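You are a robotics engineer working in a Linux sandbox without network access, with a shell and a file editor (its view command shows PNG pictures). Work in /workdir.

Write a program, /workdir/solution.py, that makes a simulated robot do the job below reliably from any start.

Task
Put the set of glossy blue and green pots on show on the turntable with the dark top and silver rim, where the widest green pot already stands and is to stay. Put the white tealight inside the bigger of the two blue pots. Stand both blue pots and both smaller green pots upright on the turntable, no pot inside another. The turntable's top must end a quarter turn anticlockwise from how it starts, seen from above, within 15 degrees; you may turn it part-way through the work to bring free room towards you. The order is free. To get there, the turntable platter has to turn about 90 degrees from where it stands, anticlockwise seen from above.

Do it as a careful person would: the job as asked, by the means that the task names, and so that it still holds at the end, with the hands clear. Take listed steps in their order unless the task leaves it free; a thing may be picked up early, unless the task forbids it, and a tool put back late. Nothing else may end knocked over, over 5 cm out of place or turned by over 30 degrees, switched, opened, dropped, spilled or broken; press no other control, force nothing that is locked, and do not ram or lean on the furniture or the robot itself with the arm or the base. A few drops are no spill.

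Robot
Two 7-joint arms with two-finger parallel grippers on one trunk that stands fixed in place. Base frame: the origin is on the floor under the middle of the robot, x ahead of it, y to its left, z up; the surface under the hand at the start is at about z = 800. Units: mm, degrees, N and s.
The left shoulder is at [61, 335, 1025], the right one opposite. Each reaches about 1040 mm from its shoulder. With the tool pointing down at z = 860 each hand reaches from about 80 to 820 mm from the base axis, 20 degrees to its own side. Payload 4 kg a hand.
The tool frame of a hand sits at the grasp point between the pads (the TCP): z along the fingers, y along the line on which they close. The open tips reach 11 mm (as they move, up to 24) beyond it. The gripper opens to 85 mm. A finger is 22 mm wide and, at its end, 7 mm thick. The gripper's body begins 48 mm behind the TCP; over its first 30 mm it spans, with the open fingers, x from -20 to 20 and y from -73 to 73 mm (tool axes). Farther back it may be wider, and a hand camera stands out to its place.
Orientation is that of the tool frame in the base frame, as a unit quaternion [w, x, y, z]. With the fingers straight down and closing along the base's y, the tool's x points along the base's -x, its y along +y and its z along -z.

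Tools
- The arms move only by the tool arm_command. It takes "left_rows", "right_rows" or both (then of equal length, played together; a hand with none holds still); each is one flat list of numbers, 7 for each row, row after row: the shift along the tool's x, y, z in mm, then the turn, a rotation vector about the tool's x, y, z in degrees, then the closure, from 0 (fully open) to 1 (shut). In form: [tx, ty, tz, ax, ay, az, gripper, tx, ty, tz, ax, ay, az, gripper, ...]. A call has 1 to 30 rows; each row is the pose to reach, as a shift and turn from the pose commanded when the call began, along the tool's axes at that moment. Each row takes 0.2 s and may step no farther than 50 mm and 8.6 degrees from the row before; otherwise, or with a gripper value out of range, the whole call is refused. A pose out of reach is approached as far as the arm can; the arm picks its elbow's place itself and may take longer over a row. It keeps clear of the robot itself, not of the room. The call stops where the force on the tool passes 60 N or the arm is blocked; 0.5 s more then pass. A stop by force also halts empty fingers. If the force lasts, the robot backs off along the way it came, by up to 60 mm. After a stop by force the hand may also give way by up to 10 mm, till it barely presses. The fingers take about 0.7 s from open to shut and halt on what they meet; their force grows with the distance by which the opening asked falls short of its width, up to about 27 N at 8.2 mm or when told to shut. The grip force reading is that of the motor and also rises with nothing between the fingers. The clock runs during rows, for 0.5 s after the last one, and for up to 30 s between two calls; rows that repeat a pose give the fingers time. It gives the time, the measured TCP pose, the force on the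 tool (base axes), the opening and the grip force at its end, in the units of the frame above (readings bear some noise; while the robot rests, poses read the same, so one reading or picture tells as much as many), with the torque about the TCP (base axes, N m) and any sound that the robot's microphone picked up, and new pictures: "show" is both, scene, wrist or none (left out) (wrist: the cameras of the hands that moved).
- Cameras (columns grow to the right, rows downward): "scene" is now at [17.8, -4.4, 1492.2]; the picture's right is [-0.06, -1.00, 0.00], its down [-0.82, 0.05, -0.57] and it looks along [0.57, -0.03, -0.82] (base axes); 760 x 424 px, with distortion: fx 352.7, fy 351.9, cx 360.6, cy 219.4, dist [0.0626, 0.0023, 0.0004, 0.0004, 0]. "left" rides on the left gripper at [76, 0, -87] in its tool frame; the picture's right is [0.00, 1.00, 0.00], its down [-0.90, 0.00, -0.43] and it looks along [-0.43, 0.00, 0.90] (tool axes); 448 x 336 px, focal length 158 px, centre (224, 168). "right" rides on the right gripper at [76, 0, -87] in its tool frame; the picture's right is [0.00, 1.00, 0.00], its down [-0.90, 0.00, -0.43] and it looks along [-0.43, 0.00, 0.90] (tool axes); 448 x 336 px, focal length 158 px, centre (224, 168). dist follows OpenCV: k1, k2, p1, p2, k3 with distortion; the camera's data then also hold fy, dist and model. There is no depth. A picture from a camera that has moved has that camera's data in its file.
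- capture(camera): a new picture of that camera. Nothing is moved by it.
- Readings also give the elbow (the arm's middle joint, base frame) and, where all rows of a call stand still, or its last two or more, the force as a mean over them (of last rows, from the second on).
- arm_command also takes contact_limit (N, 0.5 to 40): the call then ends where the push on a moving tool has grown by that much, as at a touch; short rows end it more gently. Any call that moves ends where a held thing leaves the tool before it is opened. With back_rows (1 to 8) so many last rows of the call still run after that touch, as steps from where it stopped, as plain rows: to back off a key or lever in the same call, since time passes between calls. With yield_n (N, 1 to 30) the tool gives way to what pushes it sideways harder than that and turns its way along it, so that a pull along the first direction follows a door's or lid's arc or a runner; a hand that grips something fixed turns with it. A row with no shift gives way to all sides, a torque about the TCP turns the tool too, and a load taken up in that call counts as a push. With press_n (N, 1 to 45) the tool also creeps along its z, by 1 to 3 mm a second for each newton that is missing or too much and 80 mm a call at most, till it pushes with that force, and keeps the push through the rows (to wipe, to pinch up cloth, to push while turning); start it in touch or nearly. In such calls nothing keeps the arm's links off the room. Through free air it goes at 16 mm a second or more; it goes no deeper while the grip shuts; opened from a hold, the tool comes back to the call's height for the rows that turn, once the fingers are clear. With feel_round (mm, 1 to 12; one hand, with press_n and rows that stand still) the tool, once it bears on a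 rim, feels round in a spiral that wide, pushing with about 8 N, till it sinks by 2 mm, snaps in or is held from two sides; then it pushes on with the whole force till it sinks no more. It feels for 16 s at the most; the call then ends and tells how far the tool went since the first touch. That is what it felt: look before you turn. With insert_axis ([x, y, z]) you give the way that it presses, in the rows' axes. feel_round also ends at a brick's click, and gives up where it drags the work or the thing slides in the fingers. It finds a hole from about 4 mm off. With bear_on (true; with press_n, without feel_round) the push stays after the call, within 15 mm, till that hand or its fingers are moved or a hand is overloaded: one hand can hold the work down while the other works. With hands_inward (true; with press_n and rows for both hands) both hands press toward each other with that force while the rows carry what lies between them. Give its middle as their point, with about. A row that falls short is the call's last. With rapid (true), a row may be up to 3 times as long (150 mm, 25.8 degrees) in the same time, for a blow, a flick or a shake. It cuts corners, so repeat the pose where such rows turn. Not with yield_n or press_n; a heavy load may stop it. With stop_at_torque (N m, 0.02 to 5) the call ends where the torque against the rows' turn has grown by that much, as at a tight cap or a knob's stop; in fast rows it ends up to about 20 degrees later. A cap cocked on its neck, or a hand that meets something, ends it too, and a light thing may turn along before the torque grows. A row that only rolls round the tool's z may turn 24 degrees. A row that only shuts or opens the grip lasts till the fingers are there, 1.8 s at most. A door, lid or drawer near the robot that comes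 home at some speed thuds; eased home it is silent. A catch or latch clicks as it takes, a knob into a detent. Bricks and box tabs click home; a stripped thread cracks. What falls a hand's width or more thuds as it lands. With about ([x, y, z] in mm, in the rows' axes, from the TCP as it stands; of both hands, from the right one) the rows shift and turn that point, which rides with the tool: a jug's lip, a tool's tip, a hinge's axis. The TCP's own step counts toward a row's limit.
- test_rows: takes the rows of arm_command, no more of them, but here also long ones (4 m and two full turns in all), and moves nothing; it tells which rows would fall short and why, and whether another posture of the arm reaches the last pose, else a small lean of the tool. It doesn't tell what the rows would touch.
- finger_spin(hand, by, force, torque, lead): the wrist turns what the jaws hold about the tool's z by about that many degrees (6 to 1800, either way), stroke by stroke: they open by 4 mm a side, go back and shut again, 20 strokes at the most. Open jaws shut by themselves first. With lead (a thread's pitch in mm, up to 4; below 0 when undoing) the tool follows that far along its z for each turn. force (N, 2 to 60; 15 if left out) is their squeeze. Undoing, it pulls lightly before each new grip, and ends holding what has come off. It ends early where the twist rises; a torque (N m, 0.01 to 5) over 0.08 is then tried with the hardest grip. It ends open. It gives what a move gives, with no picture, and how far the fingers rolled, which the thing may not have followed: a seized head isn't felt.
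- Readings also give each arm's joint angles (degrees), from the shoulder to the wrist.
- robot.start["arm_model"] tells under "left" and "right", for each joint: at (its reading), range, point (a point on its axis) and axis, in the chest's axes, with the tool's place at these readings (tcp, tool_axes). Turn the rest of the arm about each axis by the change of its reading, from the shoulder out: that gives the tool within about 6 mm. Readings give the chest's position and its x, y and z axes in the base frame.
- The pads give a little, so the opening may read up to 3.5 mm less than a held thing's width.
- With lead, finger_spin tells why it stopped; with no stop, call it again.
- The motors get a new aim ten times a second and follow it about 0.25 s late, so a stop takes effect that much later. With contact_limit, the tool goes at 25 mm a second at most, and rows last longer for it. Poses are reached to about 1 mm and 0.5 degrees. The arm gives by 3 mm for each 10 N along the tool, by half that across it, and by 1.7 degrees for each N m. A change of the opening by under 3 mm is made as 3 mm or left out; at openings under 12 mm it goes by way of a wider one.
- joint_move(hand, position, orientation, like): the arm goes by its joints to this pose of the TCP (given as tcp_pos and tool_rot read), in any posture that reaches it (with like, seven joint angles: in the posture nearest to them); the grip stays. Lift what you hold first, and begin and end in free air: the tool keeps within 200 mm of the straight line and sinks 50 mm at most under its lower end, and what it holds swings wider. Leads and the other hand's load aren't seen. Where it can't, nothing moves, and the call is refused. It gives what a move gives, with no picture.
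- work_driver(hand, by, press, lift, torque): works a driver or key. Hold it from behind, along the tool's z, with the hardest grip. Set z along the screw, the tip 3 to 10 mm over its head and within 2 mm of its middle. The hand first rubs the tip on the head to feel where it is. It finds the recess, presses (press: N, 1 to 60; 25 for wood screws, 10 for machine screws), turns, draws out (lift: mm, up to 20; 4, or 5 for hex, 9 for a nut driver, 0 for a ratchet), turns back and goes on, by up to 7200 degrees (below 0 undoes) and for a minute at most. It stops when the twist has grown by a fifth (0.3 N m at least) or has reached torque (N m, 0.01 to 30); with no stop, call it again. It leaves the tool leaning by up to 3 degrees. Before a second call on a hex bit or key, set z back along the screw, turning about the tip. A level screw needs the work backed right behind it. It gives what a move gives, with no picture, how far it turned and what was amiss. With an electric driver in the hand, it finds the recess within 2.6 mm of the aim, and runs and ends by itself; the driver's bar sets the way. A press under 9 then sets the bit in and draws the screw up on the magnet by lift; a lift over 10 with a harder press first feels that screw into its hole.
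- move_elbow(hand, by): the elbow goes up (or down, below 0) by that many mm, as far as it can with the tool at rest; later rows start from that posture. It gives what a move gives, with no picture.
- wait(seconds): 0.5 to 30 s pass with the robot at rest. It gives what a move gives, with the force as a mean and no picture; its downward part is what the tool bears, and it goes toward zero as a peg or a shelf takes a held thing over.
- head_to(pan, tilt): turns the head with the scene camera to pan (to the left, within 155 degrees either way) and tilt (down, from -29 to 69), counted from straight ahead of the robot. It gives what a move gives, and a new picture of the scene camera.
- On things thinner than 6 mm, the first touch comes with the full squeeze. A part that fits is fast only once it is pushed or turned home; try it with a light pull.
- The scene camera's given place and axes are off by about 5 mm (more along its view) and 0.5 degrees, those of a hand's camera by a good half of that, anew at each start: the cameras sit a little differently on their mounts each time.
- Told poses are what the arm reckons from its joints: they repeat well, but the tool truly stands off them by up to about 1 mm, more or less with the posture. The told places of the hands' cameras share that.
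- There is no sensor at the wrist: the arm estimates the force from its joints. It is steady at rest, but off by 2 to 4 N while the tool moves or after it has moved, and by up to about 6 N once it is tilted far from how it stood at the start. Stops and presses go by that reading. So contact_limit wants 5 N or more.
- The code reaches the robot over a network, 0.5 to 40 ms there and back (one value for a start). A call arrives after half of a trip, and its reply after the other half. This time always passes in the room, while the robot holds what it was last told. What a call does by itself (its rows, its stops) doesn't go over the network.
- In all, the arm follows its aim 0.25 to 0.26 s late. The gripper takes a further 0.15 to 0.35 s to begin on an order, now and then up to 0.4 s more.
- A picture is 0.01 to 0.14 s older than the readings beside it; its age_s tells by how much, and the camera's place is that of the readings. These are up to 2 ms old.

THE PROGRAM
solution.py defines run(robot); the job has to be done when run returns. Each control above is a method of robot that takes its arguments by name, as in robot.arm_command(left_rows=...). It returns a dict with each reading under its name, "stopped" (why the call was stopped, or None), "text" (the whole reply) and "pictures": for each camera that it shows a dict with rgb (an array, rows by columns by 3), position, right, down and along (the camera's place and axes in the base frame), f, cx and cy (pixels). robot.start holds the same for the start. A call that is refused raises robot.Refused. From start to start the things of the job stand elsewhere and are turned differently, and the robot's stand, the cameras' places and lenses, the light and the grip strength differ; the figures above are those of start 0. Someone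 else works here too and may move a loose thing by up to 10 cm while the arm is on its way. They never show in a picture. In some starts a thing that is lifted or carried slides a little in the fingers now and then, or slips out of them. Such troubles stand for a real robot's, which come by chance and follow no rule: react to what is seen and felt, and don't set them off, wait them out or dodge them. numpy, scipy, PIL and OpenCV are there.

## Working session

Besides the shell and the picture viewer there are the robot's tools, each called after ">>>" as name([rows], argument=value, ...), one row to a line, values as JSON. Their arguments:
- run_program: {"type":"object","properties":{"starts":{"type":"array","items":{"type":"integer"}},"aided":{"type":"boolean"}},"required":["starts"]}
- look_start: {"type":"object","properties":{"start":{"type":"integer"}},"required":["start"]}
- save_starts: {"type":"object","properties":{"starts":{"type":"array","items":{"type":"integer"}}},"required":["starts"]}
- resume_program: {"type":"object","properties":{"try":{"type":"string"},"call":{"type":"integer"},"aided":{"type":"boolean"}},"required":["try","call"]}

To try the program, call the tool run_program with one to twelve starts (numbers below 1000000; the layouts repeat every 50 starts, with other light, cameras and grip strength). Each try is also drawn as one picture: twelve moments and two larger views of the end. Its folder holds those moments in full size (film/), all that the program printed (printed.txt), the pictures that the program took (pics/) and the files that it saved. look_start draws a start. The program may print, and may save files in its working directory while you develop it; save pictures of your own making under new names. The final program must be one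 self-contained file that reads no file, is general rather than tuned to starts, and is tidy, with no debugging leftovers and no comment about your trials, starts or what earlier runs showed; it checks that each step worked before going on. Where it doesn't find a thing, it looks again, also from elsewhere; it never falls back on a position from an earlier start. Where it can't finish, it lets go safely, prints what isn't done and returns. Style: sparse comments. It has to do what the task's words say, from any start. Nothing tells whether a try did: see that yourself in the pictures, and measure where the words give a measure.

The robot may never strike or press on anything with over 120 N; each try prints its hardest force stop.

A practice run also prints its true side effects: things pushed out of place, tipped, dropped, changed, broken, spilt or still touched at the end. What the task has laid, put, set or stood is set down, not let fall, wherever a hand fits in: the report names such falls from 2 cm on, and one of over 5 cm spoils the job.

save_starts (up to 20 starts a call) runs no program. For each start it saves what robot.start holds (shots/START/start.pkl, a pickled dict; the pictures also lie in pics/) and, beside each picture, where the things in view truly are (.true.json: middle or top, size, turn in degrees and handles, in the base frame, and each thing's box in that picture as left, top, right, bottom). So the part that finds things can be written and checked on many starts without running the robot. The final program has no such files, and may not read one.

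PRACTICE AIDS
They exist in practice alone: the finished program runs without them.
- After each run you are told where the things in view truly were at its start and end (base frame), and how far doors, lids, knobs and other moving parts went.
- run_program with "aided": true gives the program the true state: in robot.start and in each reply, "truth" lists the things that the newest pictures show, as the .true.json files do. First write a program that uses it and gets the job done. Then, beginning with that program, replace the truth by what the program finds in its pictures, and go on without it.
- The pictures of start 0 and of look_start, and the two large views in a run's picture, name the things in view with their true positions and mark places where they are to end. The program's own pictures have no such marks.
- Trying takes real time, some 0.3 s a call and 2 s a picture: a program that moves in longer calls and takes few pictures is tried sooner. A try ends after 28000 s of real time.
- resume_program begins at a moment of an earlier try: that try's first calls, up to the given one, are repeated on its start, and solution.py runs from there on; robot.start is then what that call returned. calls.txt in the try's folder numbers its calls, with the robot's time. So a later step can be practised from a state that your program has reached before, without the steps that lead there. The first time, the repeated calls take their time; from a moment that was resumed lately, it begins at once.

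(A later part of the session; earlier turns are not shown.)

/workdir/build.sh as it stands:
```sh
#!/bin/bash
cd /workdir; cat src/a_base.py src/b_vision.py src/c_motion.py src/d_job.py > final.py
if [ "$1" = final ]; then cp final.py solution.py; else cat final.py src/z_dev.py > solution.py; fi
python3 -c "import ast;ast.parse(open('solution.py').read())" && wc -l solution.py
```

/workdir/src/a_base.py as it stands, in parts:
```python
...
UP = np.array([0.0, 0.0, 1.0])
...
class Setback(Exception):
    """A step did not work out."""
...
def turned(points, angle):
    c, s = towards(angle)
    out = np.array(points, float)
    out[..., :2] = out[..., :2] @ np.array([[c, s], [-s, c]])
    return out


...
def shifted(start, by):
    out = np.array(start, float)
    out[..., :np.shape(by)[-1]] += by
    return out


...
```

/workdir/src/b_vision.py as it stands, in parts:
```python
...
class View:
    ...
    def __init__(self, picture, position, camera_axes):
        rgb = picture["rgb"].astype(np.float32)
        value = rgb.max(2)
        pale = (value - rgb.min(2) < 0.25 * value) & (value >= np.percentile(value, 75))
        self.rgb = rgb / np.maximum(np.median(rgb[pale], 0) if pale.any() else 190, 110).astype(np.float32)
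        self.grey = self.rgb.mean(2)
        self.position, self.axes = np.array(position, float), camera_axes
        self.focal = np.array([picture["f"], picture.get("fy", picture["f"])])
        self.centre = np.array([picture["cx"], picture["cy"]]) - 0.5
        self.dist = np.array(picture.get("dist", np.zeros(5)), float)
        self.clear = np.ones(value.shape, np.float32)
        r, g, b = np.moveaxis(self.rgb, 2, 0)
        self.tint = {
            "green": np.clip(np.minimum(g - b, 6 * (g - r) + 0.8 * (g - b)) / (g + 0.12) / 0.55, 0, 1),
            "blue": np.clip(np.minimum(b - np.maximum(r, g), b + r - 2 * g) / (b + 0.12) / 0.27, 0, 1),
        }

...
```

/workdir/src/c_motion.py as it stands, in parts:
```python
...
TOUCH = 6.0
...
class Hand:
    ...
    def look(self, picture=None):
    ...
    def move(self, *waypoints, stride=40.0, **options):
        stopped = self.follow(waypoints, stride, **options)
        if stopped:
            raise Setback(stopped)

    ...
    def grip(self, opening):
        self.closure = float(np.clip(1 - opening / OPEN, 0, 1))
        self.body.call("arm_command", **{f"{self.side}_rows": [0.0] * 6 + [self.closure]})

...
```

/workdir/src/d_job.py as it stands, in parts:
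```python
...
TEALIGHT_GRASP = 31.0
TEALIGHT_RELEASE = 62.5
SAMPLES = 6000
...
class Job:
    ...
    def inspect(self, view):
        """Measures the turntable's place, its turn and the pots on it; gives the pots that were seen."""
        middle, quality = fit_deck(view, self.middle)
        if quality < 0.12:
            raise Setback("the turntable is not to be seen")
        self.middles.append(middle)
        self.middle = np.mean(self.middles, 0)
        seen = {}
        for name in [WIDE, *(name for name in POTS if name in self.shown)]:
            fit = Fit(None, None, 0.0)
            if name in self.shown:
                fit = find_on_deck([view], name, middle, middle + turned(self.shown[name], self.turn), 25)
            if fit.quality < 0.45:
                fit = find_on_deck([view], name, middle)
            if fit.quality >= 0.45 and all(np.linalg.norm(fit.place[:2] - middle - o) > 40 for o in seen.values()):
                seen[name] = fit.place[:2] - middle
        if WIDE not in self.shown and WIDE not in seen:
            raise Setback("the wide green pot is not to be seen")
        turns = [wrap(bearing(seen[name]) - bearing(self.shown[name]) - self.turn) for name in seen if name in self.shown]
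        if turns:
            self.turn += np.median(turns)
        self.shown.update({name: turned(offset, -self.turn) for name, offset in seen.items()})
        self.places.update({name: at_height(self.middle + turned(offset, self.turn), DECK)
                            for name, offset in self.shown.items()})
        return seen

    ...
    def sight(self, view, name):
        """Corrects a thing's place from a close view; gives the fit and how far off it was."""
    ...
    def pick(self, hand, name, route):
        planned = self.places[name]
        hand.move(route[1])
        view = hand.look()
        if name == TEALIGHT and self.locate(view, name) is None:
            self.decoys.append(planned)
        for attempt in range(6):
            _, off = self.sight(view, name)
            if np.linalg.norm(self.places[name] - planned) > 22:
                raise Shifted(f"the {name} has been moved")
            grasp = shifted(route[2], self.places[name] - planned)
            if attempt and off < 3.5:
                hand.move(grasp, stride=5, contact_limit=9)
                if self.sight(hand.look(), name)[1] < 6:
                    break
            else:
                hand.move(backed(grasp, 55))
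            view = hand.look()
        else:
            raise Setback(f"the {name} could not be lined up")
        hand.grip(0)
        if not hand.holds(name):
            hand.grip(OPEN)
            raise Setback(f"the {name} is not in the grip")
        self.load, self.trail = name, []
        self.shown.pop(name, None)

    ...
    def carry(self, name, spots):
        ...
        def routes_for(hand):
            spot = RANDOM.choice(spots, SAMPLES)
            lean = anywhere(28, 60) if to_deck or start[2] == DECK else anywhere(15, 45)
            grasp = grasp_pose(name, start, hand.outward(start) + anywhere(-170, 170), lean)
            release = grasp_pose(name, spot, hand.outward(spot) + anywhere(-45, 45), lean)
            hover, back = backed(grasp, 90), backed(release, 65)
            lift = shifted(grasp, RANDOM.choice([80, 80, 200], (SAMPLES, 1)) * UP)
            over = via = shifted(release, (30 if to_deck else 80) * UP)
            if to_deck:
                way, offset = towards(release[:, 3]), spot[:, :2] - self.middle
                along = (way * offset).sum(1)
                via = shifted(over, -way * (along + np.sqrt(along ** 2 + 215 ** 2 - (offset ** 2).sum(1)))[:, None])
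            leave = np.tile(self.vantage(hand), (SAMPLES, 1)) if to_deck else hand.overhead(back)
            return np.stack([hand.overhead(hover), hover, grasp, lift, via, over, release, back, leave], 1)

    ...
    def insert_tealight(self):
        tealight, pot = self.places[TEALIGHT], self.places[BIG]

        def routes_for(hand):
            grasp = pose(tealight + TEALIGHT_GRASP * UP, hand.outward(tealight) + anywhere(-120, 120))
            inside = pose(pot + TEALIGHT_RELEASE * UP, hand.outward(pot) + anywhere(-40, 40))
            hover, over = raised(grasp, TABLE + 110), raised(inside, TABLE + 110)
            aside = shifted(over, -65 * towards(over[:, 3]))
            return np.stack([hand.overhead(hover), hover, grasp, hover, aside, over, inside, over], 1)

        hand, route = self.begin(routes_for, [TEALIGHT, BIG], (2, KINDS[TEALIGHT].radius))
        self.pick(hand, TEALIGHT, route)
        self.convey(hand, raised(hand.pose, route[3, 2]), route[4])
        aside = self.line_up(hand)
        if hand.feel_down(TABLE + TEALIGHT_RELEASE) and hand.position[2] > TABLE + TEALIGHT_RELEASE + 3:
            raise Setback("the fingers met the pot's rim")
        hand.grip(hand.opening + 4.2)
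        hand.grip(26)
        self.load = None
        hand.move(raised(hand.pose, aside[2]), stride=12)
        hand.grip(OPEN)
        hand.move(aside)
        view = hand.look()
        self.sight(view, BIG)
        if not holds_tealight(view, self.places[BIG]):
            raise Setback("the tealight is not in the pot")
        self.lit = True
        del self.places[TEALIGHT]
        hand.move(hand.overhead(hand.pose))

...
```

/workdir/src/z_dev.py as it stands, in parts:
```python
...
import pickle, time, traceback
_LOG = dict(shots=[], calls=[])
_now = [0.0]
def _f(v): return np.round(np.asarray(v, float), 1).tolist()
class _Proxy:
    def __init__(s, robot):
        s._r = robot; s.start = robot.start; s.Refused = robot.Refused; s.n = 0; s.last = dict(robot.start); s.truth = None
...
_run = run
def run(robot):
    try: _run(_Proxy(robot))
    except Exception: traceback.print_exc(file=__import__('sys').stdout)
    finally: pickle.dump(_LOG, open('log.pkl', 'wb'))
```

View /workdir/runs/011_start0/film.png

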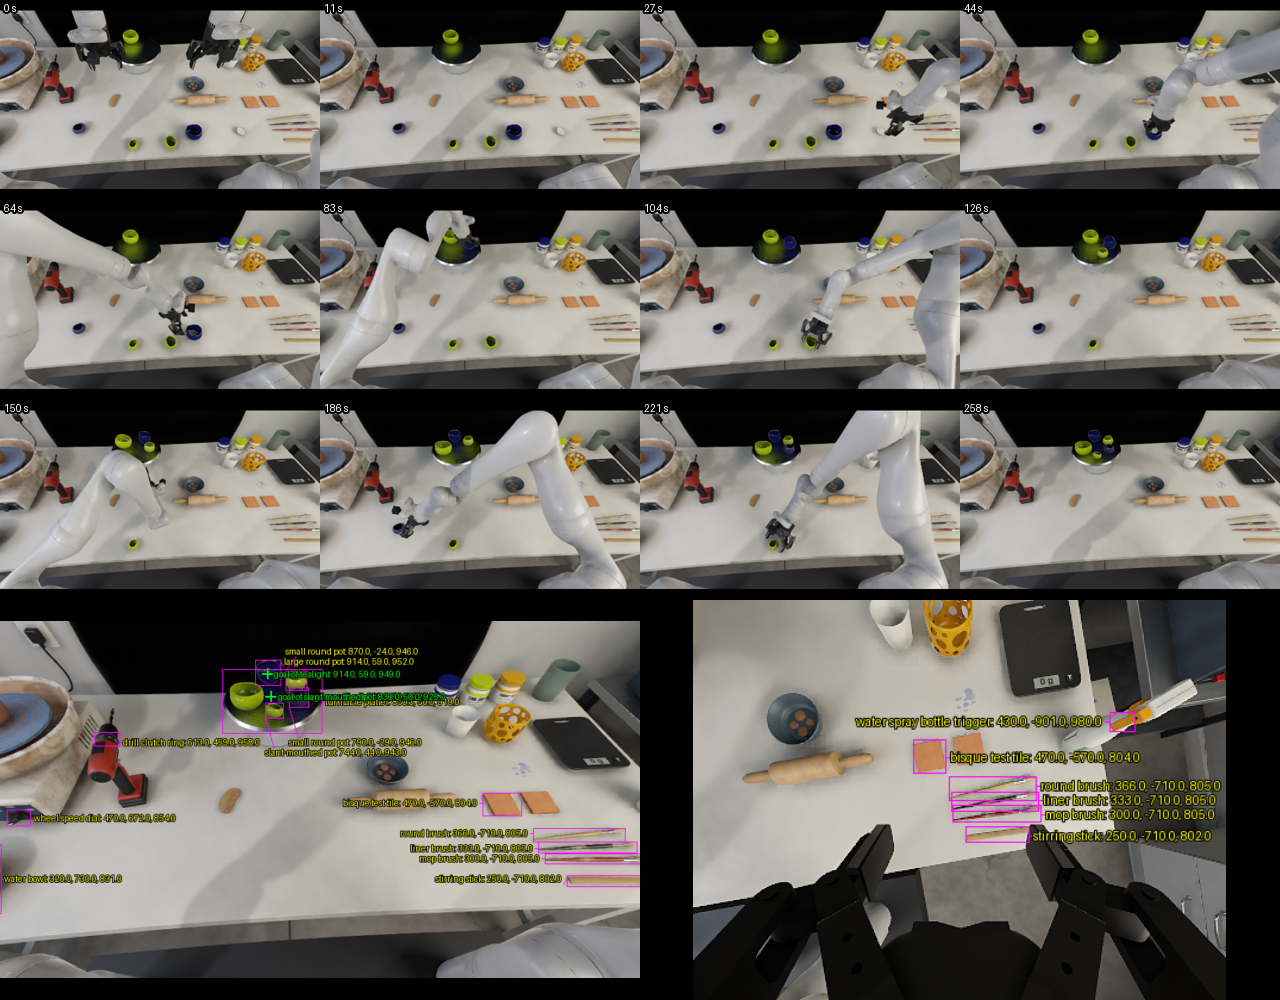

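```bash
cd /workdir; ls runs/011_start0; sed -e 's/ J\[[^]]*\]//' -e 's/STOP stopped in \(row [0-9]*\).*/STOP \1/' -e 's/np.float32//' runs/011_start0/printed.txt | cut -c1-210 | head -170
```

```text
calls.txt
film
film.png
log.pkl
pics
printed.txt
solution.py
  #1 joint l t6 p[329.9, 620.4, 1164.9] w85.2 el1445 F[-1.6, -2.3, -0.5]  
  #2 joint r t11 p[329.7, -620.0, 1165.1] w85.2 el1445 F[-0.8, 1.2, 0.6]  
  #3 shot 0 scene
  #4 shot 1 left
  #5 shot 2 right
  #6 joint l t16 p[610.3, 124.0, 1084.9] w85.2 el1437 F[-2.1, 0.2, 1.2]  
  #7 shot 3 left
   inspect [833.0, 52.0] err [3.0, 2.0] turn 0.0 {'wide gree': ([77.0, 32.6], [7.0, 1.6])}
   survey {'wide green pot': [910.0, 84.6, 925.0], 'big blue pot': [299.6, -222.5, 800.0], 'small blue pot': [353.7, 329.2, 800.0], 'middle green pot': [254.7, -102.0, 800.0], 'small green pot': [256.7, 66.3, 8
   plans left 0 [] 0.0s
   plans right 120 38.8 0.7s
  #8 joint l t21 p[329.1, 619.5, 1164.8] w85.2 el1412 F[-0.7, -1.8, -0.2]  
  #9 joint r t24 p[293.1, -448.1, 1085.2] w85.2 el1440 F[-0.3, -0.3, -1.1]  
   route right ['tealight', 'big blue pot'] room [62.6] [[293, -448, 831, 61, 0, 0], [300, -222, 910, 61, 0, 0]]
  #11 arm_c r t26 p[293.4, -447.6, 909.6] w85.2 el1440 F[-0.1, -0.1, 0.6]  
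  #12 shot 4 right
   locate tealight ([299.0, -443.0, 800.0], 0.77, None, 'err', [0.0, 1.0], -136.0, 'up', False)
   locate tealight ([299.0, -443.0, 800.0], 0.77, None, 'err', [0.0, 1.0], -136.0, 'up', False)
  #13 arm_c r t27 p[298.6, -442.6, 886.0] w85.2 el1433 F[-0.2, 0.7, 1.0]  
  #14 shot 5 right
   locate tealight ([298.0, -443.0, 800.0], 0.73, None, 'err', [-1.0, 1.0], -136.0, 'up', False)
  #15 arm_c r t30 p[297.9, -443.5, 830.4] w85.2 el1414 F[-0.6, 1.0, 1.2]  
  #16 shot 6 right
   locate tealight ([299.0, -442.0, 800.0], 0.78, None, 'err', [0.0, 2.0], -136.0, 'up', False)
  #17 arm_c r t32 p[297.8, -443.4, 830.9] w37.6 el1415 F[-0.6, 1.2, 1.1]  
  #18 arm_c r t33 p[297.9, -442.6, 910.9] w37.6 el1440 F[-0.3, -0.4, -0.7]  
  #19 arm_c r t35 p[268.3, -279.5, 909.0] w37.6 el1446 F[-0.3, -0.3, 0.3]  
  #20 shot 7 right
   locate big blue pot ([296.0, -212.8, 800.0], 0.95, -25, 'err', [-0.0, -0.8], -24.0, 'up', (0.1056079))
  #22 arm_c r t38 p[302.9, -212.2, 910.1] w37.6 el1438 F[-0.7, -0.1, -0.1]  
  #23 arm_c r t38 p[301.9, -211.8, 898.7] w37.6 el1436 F[0.6, 0.6, 1.0]  
  #24 shot 8 right
   locate big blue pot ([296.2, -213.1, 800.0], 0.84, -22, 'err', [0.2, -1.1], -24.0, 'up', None)
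  #25 arm_c r t39 p[302.4, -212.1, 897.6] w37.6 el1435 F[0.0, 0.4, 0.4]  
  #26 arm_c r t44 p[302.0, -211.9, 862.3] w37.6 el1424 F[-0.4, 0.4, 0.1]  
  #27 arm_c r t45 p[301.9, -212.1, 862.3] w40.0 el1424 F[-0.2, 0.3, 0.0]  
  #28 arm_c r t46 p[302.0, -211.8, 862.4] w37.6 el1424 F[-0.5, 0.4, 0.5]  
  #29 arm_c r t47 p[301.4, -212.2, 910.6] w37.6 el1438 F[-0.9, 1.4, -1.6]  
  #30 arm_c r t49 p[301.4, -212.2, 910.4] w85.2 el1438 F[-0.9, 1.3, -1.6]  
  #31 arm_c r t50 p[237.1, -217.6, 909.4] w85.2 el1446 F[1.0, -0.3, 1.0]  
  #32 shot 9 right
   locate big blue pot ([295.8, -212.7, 800.0], 0.96, -25, 'err', [-0.2, -0.7], -24.0, 'up', (0.7219881))
  #33 arm_c r t52 p[238.9, -219.6, 1085.2] w85.2 el1424 F[-1.1, 1.3, 0.0]  
   plans left 120 37.1 1.0s
   plans right 119 36.6 0.7s
  #34 joint r t57 p[329.4, -620.4, 1164.9] w85.2 el1445 F[-0.3, 0.8, 0.8]  
  #35 joint l t62 p[310.6, -159.1, 1084.7] w85.2 el1422 F[-1.4, 0.4, 0.5]  
   route left ['big blue pot'] room [19.5] [[296, -211, 829, -106, 37, 0], [837, -34, 954, -28, 37, 0]]
  #37 arm_c l t64 p[311.3, -158.3, 900.5] w85.2 el1369 F[-2.0, -2.8, 1.5]  
  #38 shot 10 left
   locate big blue pot ([295.8, -214.2, 800.0], 0.87, -20, 'err', [-0.2, -2.2], -24.0, 'up', (0.45674688))
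  #39 arm_c l t65 p[305.1, -181.3, 872.9] w85.2 el1351 F[0.2, 0.0, 1.2]  
  #40 shot 11 left
   locate big blue pot ([295.8, -214.2, 800.0], 0.88, -21, 'err', [-0.2, -2.2], -24.0, 'up', (0.5032069))
  #41 arm_c l t68 p[296.5, -212.2, 829.1] w85.2 el1315 F[-2.0, -0.7, 1.0]  
  #42 shot 12 left
   locate big blue pot ([295.6, -213.6, 800.0], 0.96, -24, 'err', [-0.4, -1.6], -24.0, 'up', (0.42964992))
  #43 arm_c l t70 p[296.3, -211.9, 829.2] w71.6 el1316 F[-2.1, -0.7, 1.0]  
  #44 arm_c l t71 p[295.8, -212.1, 908.8] w71.6 el1364 F[0.2, -1.0, -1.8]  
  #45 arm_c l t74 p[619.9, 81.9, 983.6] w71.6 el1408 F[-1.3, -2.1, -0.8]  
  #46 arm_c l t77 p[837.6, -33.5, 983.2] w71.6 el1238 F[-4.3, -0.9, -0.7]  
  #47 arm_c l t82 p[837.5, -34.5, 954.6] w71.6 el1234 F[-1.3, -1.2, 3.0] STOP row 21
  #48 arm_c l t83 p[837.0, -34.3, 954.5] w85.2 el1235 F[-0.9, -1.1, 2.3]  
  #49 arm_c l t84 p[802.8, -16.2, 1006.2] w85.2 el1289 F[-1.5, -0.9, 0.9]  
  #50 arm_c l t85 p[803.0, -16.1, 1006.3] w85.2 el1289 F[-1.6, -1.0, 0.6]  
  #51 shot 13 left
   locate big blue pot ([839.1, -34.2, 925.0], 0.88, 57, 'err', [2.1, -0.2], 54.0, 'up', (0.41174975))
  #52 arm_c l t87 p[612.4, 133.9, 1086.0] w85.2 el1436 F[-1.2, -1.1, -0.1]  
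  #53 shot 14 left
   inspect [833.5, 52.2] err [4.0, 2.5] turn 1.5 {'wide gree': ([76.5, 31.5], [7.0, 1.7]), 'big blue ': ([11.0, -82.9], [7.5, 3.3])}
   plans left 120 43.1 0.8s
   plans right 120 43.5 0.6s
  #54 joint l t92 p[329.5, 620.1, 1164.8] w85.2 el1411 F[-0.9, -0.1, 0.3]  
  #55 joint r t96 p[305.7, -139.1, 1085.2] w85.2 el1353 F[0.3, 0.1, -0.8]  
   route right ['middle green pot'] room [26.4] [[258, -105, 824, 144, 41, 0], [752, 10, 949, 13, 41, 0]]
  #57 arm_c r t98 p[305.8, -137.8, 891.8] w85.2 el1271 F[0.7, 0.4, 0.9]  
  #58 shot 15 right
   locate middle green pot ([253.9, -97.9, 800.0], 0.91, None, 'err', [-2.1, 1.1], 11.0, 'up', (0.16261384))
  #59 arm_c r t99 p[287.4, -122.2, 865.4] w85.2 el1264 F[0.3, 0.4, 0.4]  
  #60 shot 16 right
   locate middle green pot ([254.0, -97.8, 800.0], 0.91, None, 'err', [-2.0, 1.2], 11.0, 'up', (0.19186527))
  #61 arm_c r t102 p[257.9, -99.8, 824.8] w85.2 el1244 F[1.2, 0.7, 1.0]  
  #62 shot 17 right
   locate middle green pot ([255.2, -97.7, 800.0], 0.9, None, 'err', [-0.8, 1.3], 11.0, 'up', (0.20169091))
  #63 arm_c r t104 p[258.1, -99.9, 825.1] w61.2 el1244 F[1.2, 0.8, 0.7]  
  #64 arm_c r t105 p[257.4, -100.4, 903.9] w61.2 el1292 F[0.7, 0.7, -2.0]  
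  #65 arm_c r t109 p[625.5, -18.7, 978.2] w61.2 el1385 F[-1.9, 0.4, 0.0]  
  #66 arm_c r t111 p[753.1, 9.8, 978.0] w61.2 el1323 F[-1.3, 0.6, 0.1]  
  #67 arm_c r t116 p[752.4, 10.2, 950.3] w61.2 el1316 F[-1.1, 1.2, 2.7] STOP row 20
  #68 arm_c r t117 p[752.3, 10.3, 950.2] w76.4 el1316 F[-1.0, 1.5, 2.1]  
  #69 arm_c r t118 p[710.9, 1.3, 999.2] w76.4 el1354 F[-0.9, 1.9, -0.1]  
  #70 arm_c r t119 p[710.6, 1.0, 998.9] w85.2 el1354 F[-2.4, 1.7, 1.3]  
  #71 shot 18 right
   locate middle green pot ([754.6, 12.3, 925.0], 0.87, None, 'err', [-0.4, 0.3], -120.0, 'up', (0.19529943))
  #72 arm_c r t121 p[623.0, -53.3, 1085.6] w85.2 el1428 F[-1.8, 2.5, 1.2]  
  #73 shot 19 right
   inspect [832.8, 51.2] err [1.5, -0.8] turn 1.2 {'wide gree': ([76.2, 36.1], [6.1, 4.4]), 'big blue ': ([10.3, -81.1], [6.1, 4.2]), 'middle gr': ([-77.9, -38.4], [-0.0, 0.9])}
   plans left 58 30.9 0.6s
   plans right 120 26.5 0.7s
  #74 joint r t126 p[329.6, -620.6, 1165.1] w85.2 el1412 F[-0.8, 2.1, 0.5]  
  #75 joint l t134 p[602.1, 205.0, 1125.3] w85.2 el1411 F[-1.0, -1.8, 0.0]  
   route left ['platter', 'wide green pot', 'big blue pot', 'middle green pot'] room [32.0] [[660, 166, 919, -34, 90, 90], [688, 24, 919, 11, 90, 90]]
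  #77 arm_c l t135 p[602.1, 205.0, 1125.3] w48.4 el1411 F[-1.4, -1.8, -0.1]  
  #78 arm_c l t137 p[659.9, 164.8, 964.5] w48.4 el1271 F[-3.7, -2.8, 1.9]  
  #79 arm_c l t138 p[681.4, 153.3, 919.8] w48.4 el1230 F[-2.8, -0.3, 2.0]  
  #80 arm_c l t140 p[709.6, 132.6, 918.6] w48.4 el1229 F[-3.2, -0.9, 2.3]  
  #81 arm_c l t141 p[709.7, 133.0, 920.1] w11.6 el1230 F[-4.0, -0.8, 5.0]  
  #82 arm_c l t147 p[686.8, 23.6, 919.5] w11.6 el1208 F[-5.2, -0.5, 3.7]  
  #83 arm_c l t148 p[686.7, 23.9, 919.5] w48.4 el1209 F[-1.8, -0.2, 0.5]  
  #84 arm_c l t150 p[629.8, 11.9, 916.7] w48.4 el1215 F[-1.2, -1.4, -0.3]  
  #85 arm_c l t152 p[680.8, 152.8, 919.3] w48.4 el1218 F[-3.5, -2.1, 0.8]  
  #86 arm_c l t154 p[710.6, 133.0, 919.3] w48.4 el1219 F[-2.7, -1.1, 2.3]  
  #87 arm_c l t156 p[710.5, 132.8, 919.9] w11.6 el1220 F[-2.9, -0.5, 3.1]  
  #88 arm_c l t161 p[687.1, 23.9, 919.6] w11.6 el1212 F[-6.8, 2.3, 3.9]  
  #89 arm_c l t163 p[687.1, 23.9, 919.5] w48.4 el1212 F[-3.7, 0.4, 0.8]  
  #90 arm_c l t164 p[629.4, 13.4, 919.1] w48.4 el1222 F[-2.6, -2.1, 0.1]  
  #91 arm_c l t166 p[560.3, -0.6, 1124.4] w48.4 el1370 F[-3.0, -2.0, 0.0]  
  #92 arm_c l t167 p[560.5, -0.5, 1124.3] w85.2 el1370 F[-4.0, -3.7, -0.9]  
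  #93 joint l t176 p[329.8, 620.0, 1164.4] w85.2 el1445 F[-0.2, -1.0, -1.2]  
  #94 joint r t179 p[622.7, -53.1, 1084.9] w85.2 el1426 F[-1.1, 0.8, 1.8]  
  #95 shot 20 right
   inspect [830.8, 49.8] err [0.8, -0.2] turn 92.0 {'wide gree': ([-35.9, 72.9], [-1.0, 0.6]), 'big blue ': ([84.0, 10.1], [0.8, 1.8]), 'middle gr': ([44.0, -73.9], [5.8, 0.9])}
   plans left 120 38.6 0.7s
   plans right 120 45.2 0.8s
  #96 joint r t184 p[347.8, 260.5, 1085.1] w85.2 el1409 F[-1.0, -0.4, 0.1]  
   route right ['small blue pot'] room [25.5] [[353, 323, 825, 86, 45, 0], [786, -30, 950, 28, 45, 0]]
  #98 arm_c r t185 p[348.1, 260.9, 889.6] w85.2 el1326 F[0.0, 1.1, 1.4]  
  #99 shot 21 right
   locate small blue pot ([353.4, 336.6, 800.0], 0.83, None, 'err', [-0.6, 2.6], 91.0, 'up', (0.047834665))
  #100 arm_c r t186 p[350.2, 290.8, 863.2] w85.2 el1304 F[-0.8, 0.9, 0.2]  
  #101 shot 22 right
   locate small blue pot ([353.6, 337.4, 800.0], 0.83, None, 'err', [-0.4, 3.4], 91.0, 'up', (0.045772586))
  #102 arm_c r t189 p[353.5, 332.1, 825.0] w85.2 el1266 F[0.0, 0.5, 0.4]  
  #103 shot 23 right
   locate small blue pot ([353.7, 335.9, 800.0], 0.82, None, 'err', [-0.3, 1.9], 91.0, 'up', (0.08316704))
  #104 arm_c r t191 p[353.4, 331.9, 825.5] w54.9 el1266 F[0.0, 0.6, 0.4]  
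  #105 arm_c r t192 p[353.0, 331.4, 905.5] w54.9 el1322 F[-0.3, 0.5, -1.4]  
  #106 arm_c r t197 p[665.0, -95.3, 978.3] w54.3 el1399 F[-1.6, 1.6, 1.8]  
  #107 arm_c r t198 p[785.4, -29.1, 979.3] w54.3 el1333 F[-1.8, 0.4, 1.1]  
  #108 arm_c r t203 p[787.1, -30.0, 950.7] w54.3 el1323 F[-2.1, 0.4, 2.3] STOP row 22
  #109 arm_c r t204 p[787.1, -30.1, 950.6] w69.5 el1323 F[-2.0, 0.0, 1.7]  
  #110 arm_c r t206 p[747.2, -51.2, 996.7] w69.5 el1364 F[-1.3, 1.5, 0.7]  
  #111 arm_c r t207 p[747.2, -51.2, 996.8] w85.2 el1364 F[-0.9, 1.4, 1.2]  
  #112 shot 24 right
   locate small blue pot ([790.3, -28.7, 925.0], 0.75, None, 'err', [0.3, 0.3], 34.0, 'up', (0.053307552))
  #113 arm_c r t208 p[619.6, -55.3, 1085.8] w85.2 el1428 F[-0.6, 0.5, 0.8]  
  #114 shot 25 right
   inspect [831.3, 49.5] err [1.8, -0.8] turn 91.5 {'wide gree': ([-36.4, 72.9], [-1.0, 0.4]), 'big blue ': ([86.1, 11.5], [3.4, 2.0]), 'small blu': ([-42.6, -78.4], [-1.3, 0.1]), 'middle gr': ([40.8, -73.9], [
   plans left 120 29.7 0.7s
   plans right 120 33.4 0.6s
  #115 joint r t215 p[302.3, 14.3, 1085.2] w85.2 el1424 F[1.1, -0.2, -0.8]  
   route right ['small green pot'] room [14.2] [[261, 62, 826, 132, 44, 0], [739, 42, 951, 22, 44, 0]]
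  #117 arm_c r t217 p[301.0, 15.8, 890.0] w85.2 el1368 F[0.1, 0.7, -0.4]  
  #118 shot 26 right
   locate small green pot ([256.3, 72.7, 800.0], 0.93, None, 'err', [-1.7, -0.3], 42.0, 'up', (0.11647696))
  #119 arm_c r t218 p[285.9, 40.8, 865.3] w85.2 el1355 F[0.4, -0.3, 1.0]  
  #120 shot 27 right
   locate small green pot ([256.1, 73.4, 800.0], 0.95, None, 'err', [-1.9, 0.4], 42.0, 'up', (0.14249824))
  #121 arm_c r t221 p[260.4, 68.4, 826.1] w85.2 el1332 F[0.2, 0.2, -0.6]  
  #122 shot 28 right
   locate small green pot ([256.1, 73.2, 800.0], 0.96, None, 'err', [-1.9, 0.2], 42.0, 'up', (0.20854992))
  #123 arm_c r t223 p[260.7, 68.2, 826.4] w49.7 el1333 F[-0.1, 0.3, -0.3]  
  #124 arm_c r t224 p[260.0, 67.7, 906.6] w49.7 el1379 F[0.0, 0.0, -1.2]  
  #125 arm_c r t228 p[618.1, -7.5, 980.3] w49.7 el1377 F[-2.9, 0.6, 0.2]  
  #126 arm_c r t230 p[738.8, 41.2, 979.3] w49.7 el1298 F[-3.2, 0.3, 0.4]  
  #127 arm_c r t235 p[738.5, 42.2, 951.2] w49.7 el1293 F[-2.4, 0.7, 2.3] STOP row 21
  #128 arm_c r t236 p[737.6, 42.4, 951.2] w64.7 el1293 F[-1.1, 1.0, 1.0]  
  #129 arm_c r t237 p[696.2, 25.2, 997.5] w64.7 el1334 F[-1.3, 1.6, 0.5]  
  #130 arm_c r t238 p[696.4, 25.3, 997.9] w85.2 el1334 F[-1.4, 1.4, 0.5]  
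  #131 shot 29 right
```

```bash
cd /workdir; python3 - <<'E'
s=open('/workdir/src/d_job.py').read()
s=s.replace("TEALIGHT_RELEASE = 62.5","TEALIGHT_RELEASE = 66.0")
s=s.replace('''        hand.grip(hand.opening + 4.2)
        hand.grip(26)
        self.load = None
''','''        # The mouth leaves the fingers little room to open: if the tealight stays, try a little higher.
        for spread in (4.2, 6.0, 9.0):
            hand.grip(hand.opening + spread)
            hand.grip(24)
            if hand.opening < 31:
                break
            hand.grip(0)
            hand.move(shifted(hand.pose, 5 * UP))
        else:
            raise Setback("the tealight does not leave the fingers")
        self.load = None
''')
s=s.replace('''        self.shown.update({name: turned(offset, -self.turn) for name, offset in seen.items()})
''','''        for name, offset in seen.items():
            if name not in self.shown or np.linalg.norm(turned(offset, -self.turn) - self.shown[name]) > 20:
                self.shown[name] = turned(offset, -self.turn)
''')
s=s.replace('''        if to_deck:
            self.shown[name] = turned(self.places[name][:2] - self.middle, -self.turn)
        view = hand.look()
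        self.sight(view, name)
''','''        view = hand.look()
        self.sight(view, name)
        if to_deck:
            self.shown[name] = turned(self.places[name][:2] - self.middle, -self.turn)
''')
open('/workdir/src/d_job.py','w').write(s)
s=open('/workdir/src/z_dev.py').read()
s=s.replace("""    try: _run(_Proxy(robot))
    except Exception: traceback.print_exc(file=__import__('sys').stdout)
    finally: pickle.dump(_LOG, open('log.pkl', 'wb'))""","""    try: _run(_Proxy(robot))
    except Exception: print('CRASH', traceback.format_exc())
    finally:
        for d in _LOG['shots']: d['rgb'] = cv2.imencode('.png', d['rgb'])[1]
        pickle.dump(_LOG, open('log.pkl', 'wb')); _OUT.close()""")
s=s.replace("_LOG = dict(shots=[], calls=[])","""_LOG = dict(shots=[], calls=[])
_OUT = open('dev.txt', 'w'); _print = print
def print(*a):
    _print(*a, file=_OUT, flush=True)
    if not str(a[0]).startswith('  '): _print(f't{_now[0]:.0f}', *a)""")
open('/workdir/src/z_dev.py','w').write(s)
E
cat >> off.py <<'E'
import glob
def loadlog(run):
    L=pickle.load(open(glob.glob(f'/workdir/runs/{run}*/log.pkl')[0],'rb'))
    for d in L['shots']:
        if d['rgb'].ndim<3: d['rgb']=cv2.imdecode(d['rgb'],1)
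    return L
E
cat > dv.sh <<'E'
sed -e 's/ J\[[^]]*\]//' -e 's/STOP stopped in \(row [0-9]*\) ([a-z]* hand): the force on the tool changed.*/TOUCH \1/' -e 's/np.float32//' -e 's/arm_c //' -e 's/\.0\b//g' -e 's/, /,/g' /workdir/runs/$1*/dev.txt | cut -c1-${2:-220}
E
chmod +x dv.sh; ./build.sh
```

```text
1415 solution.py
```

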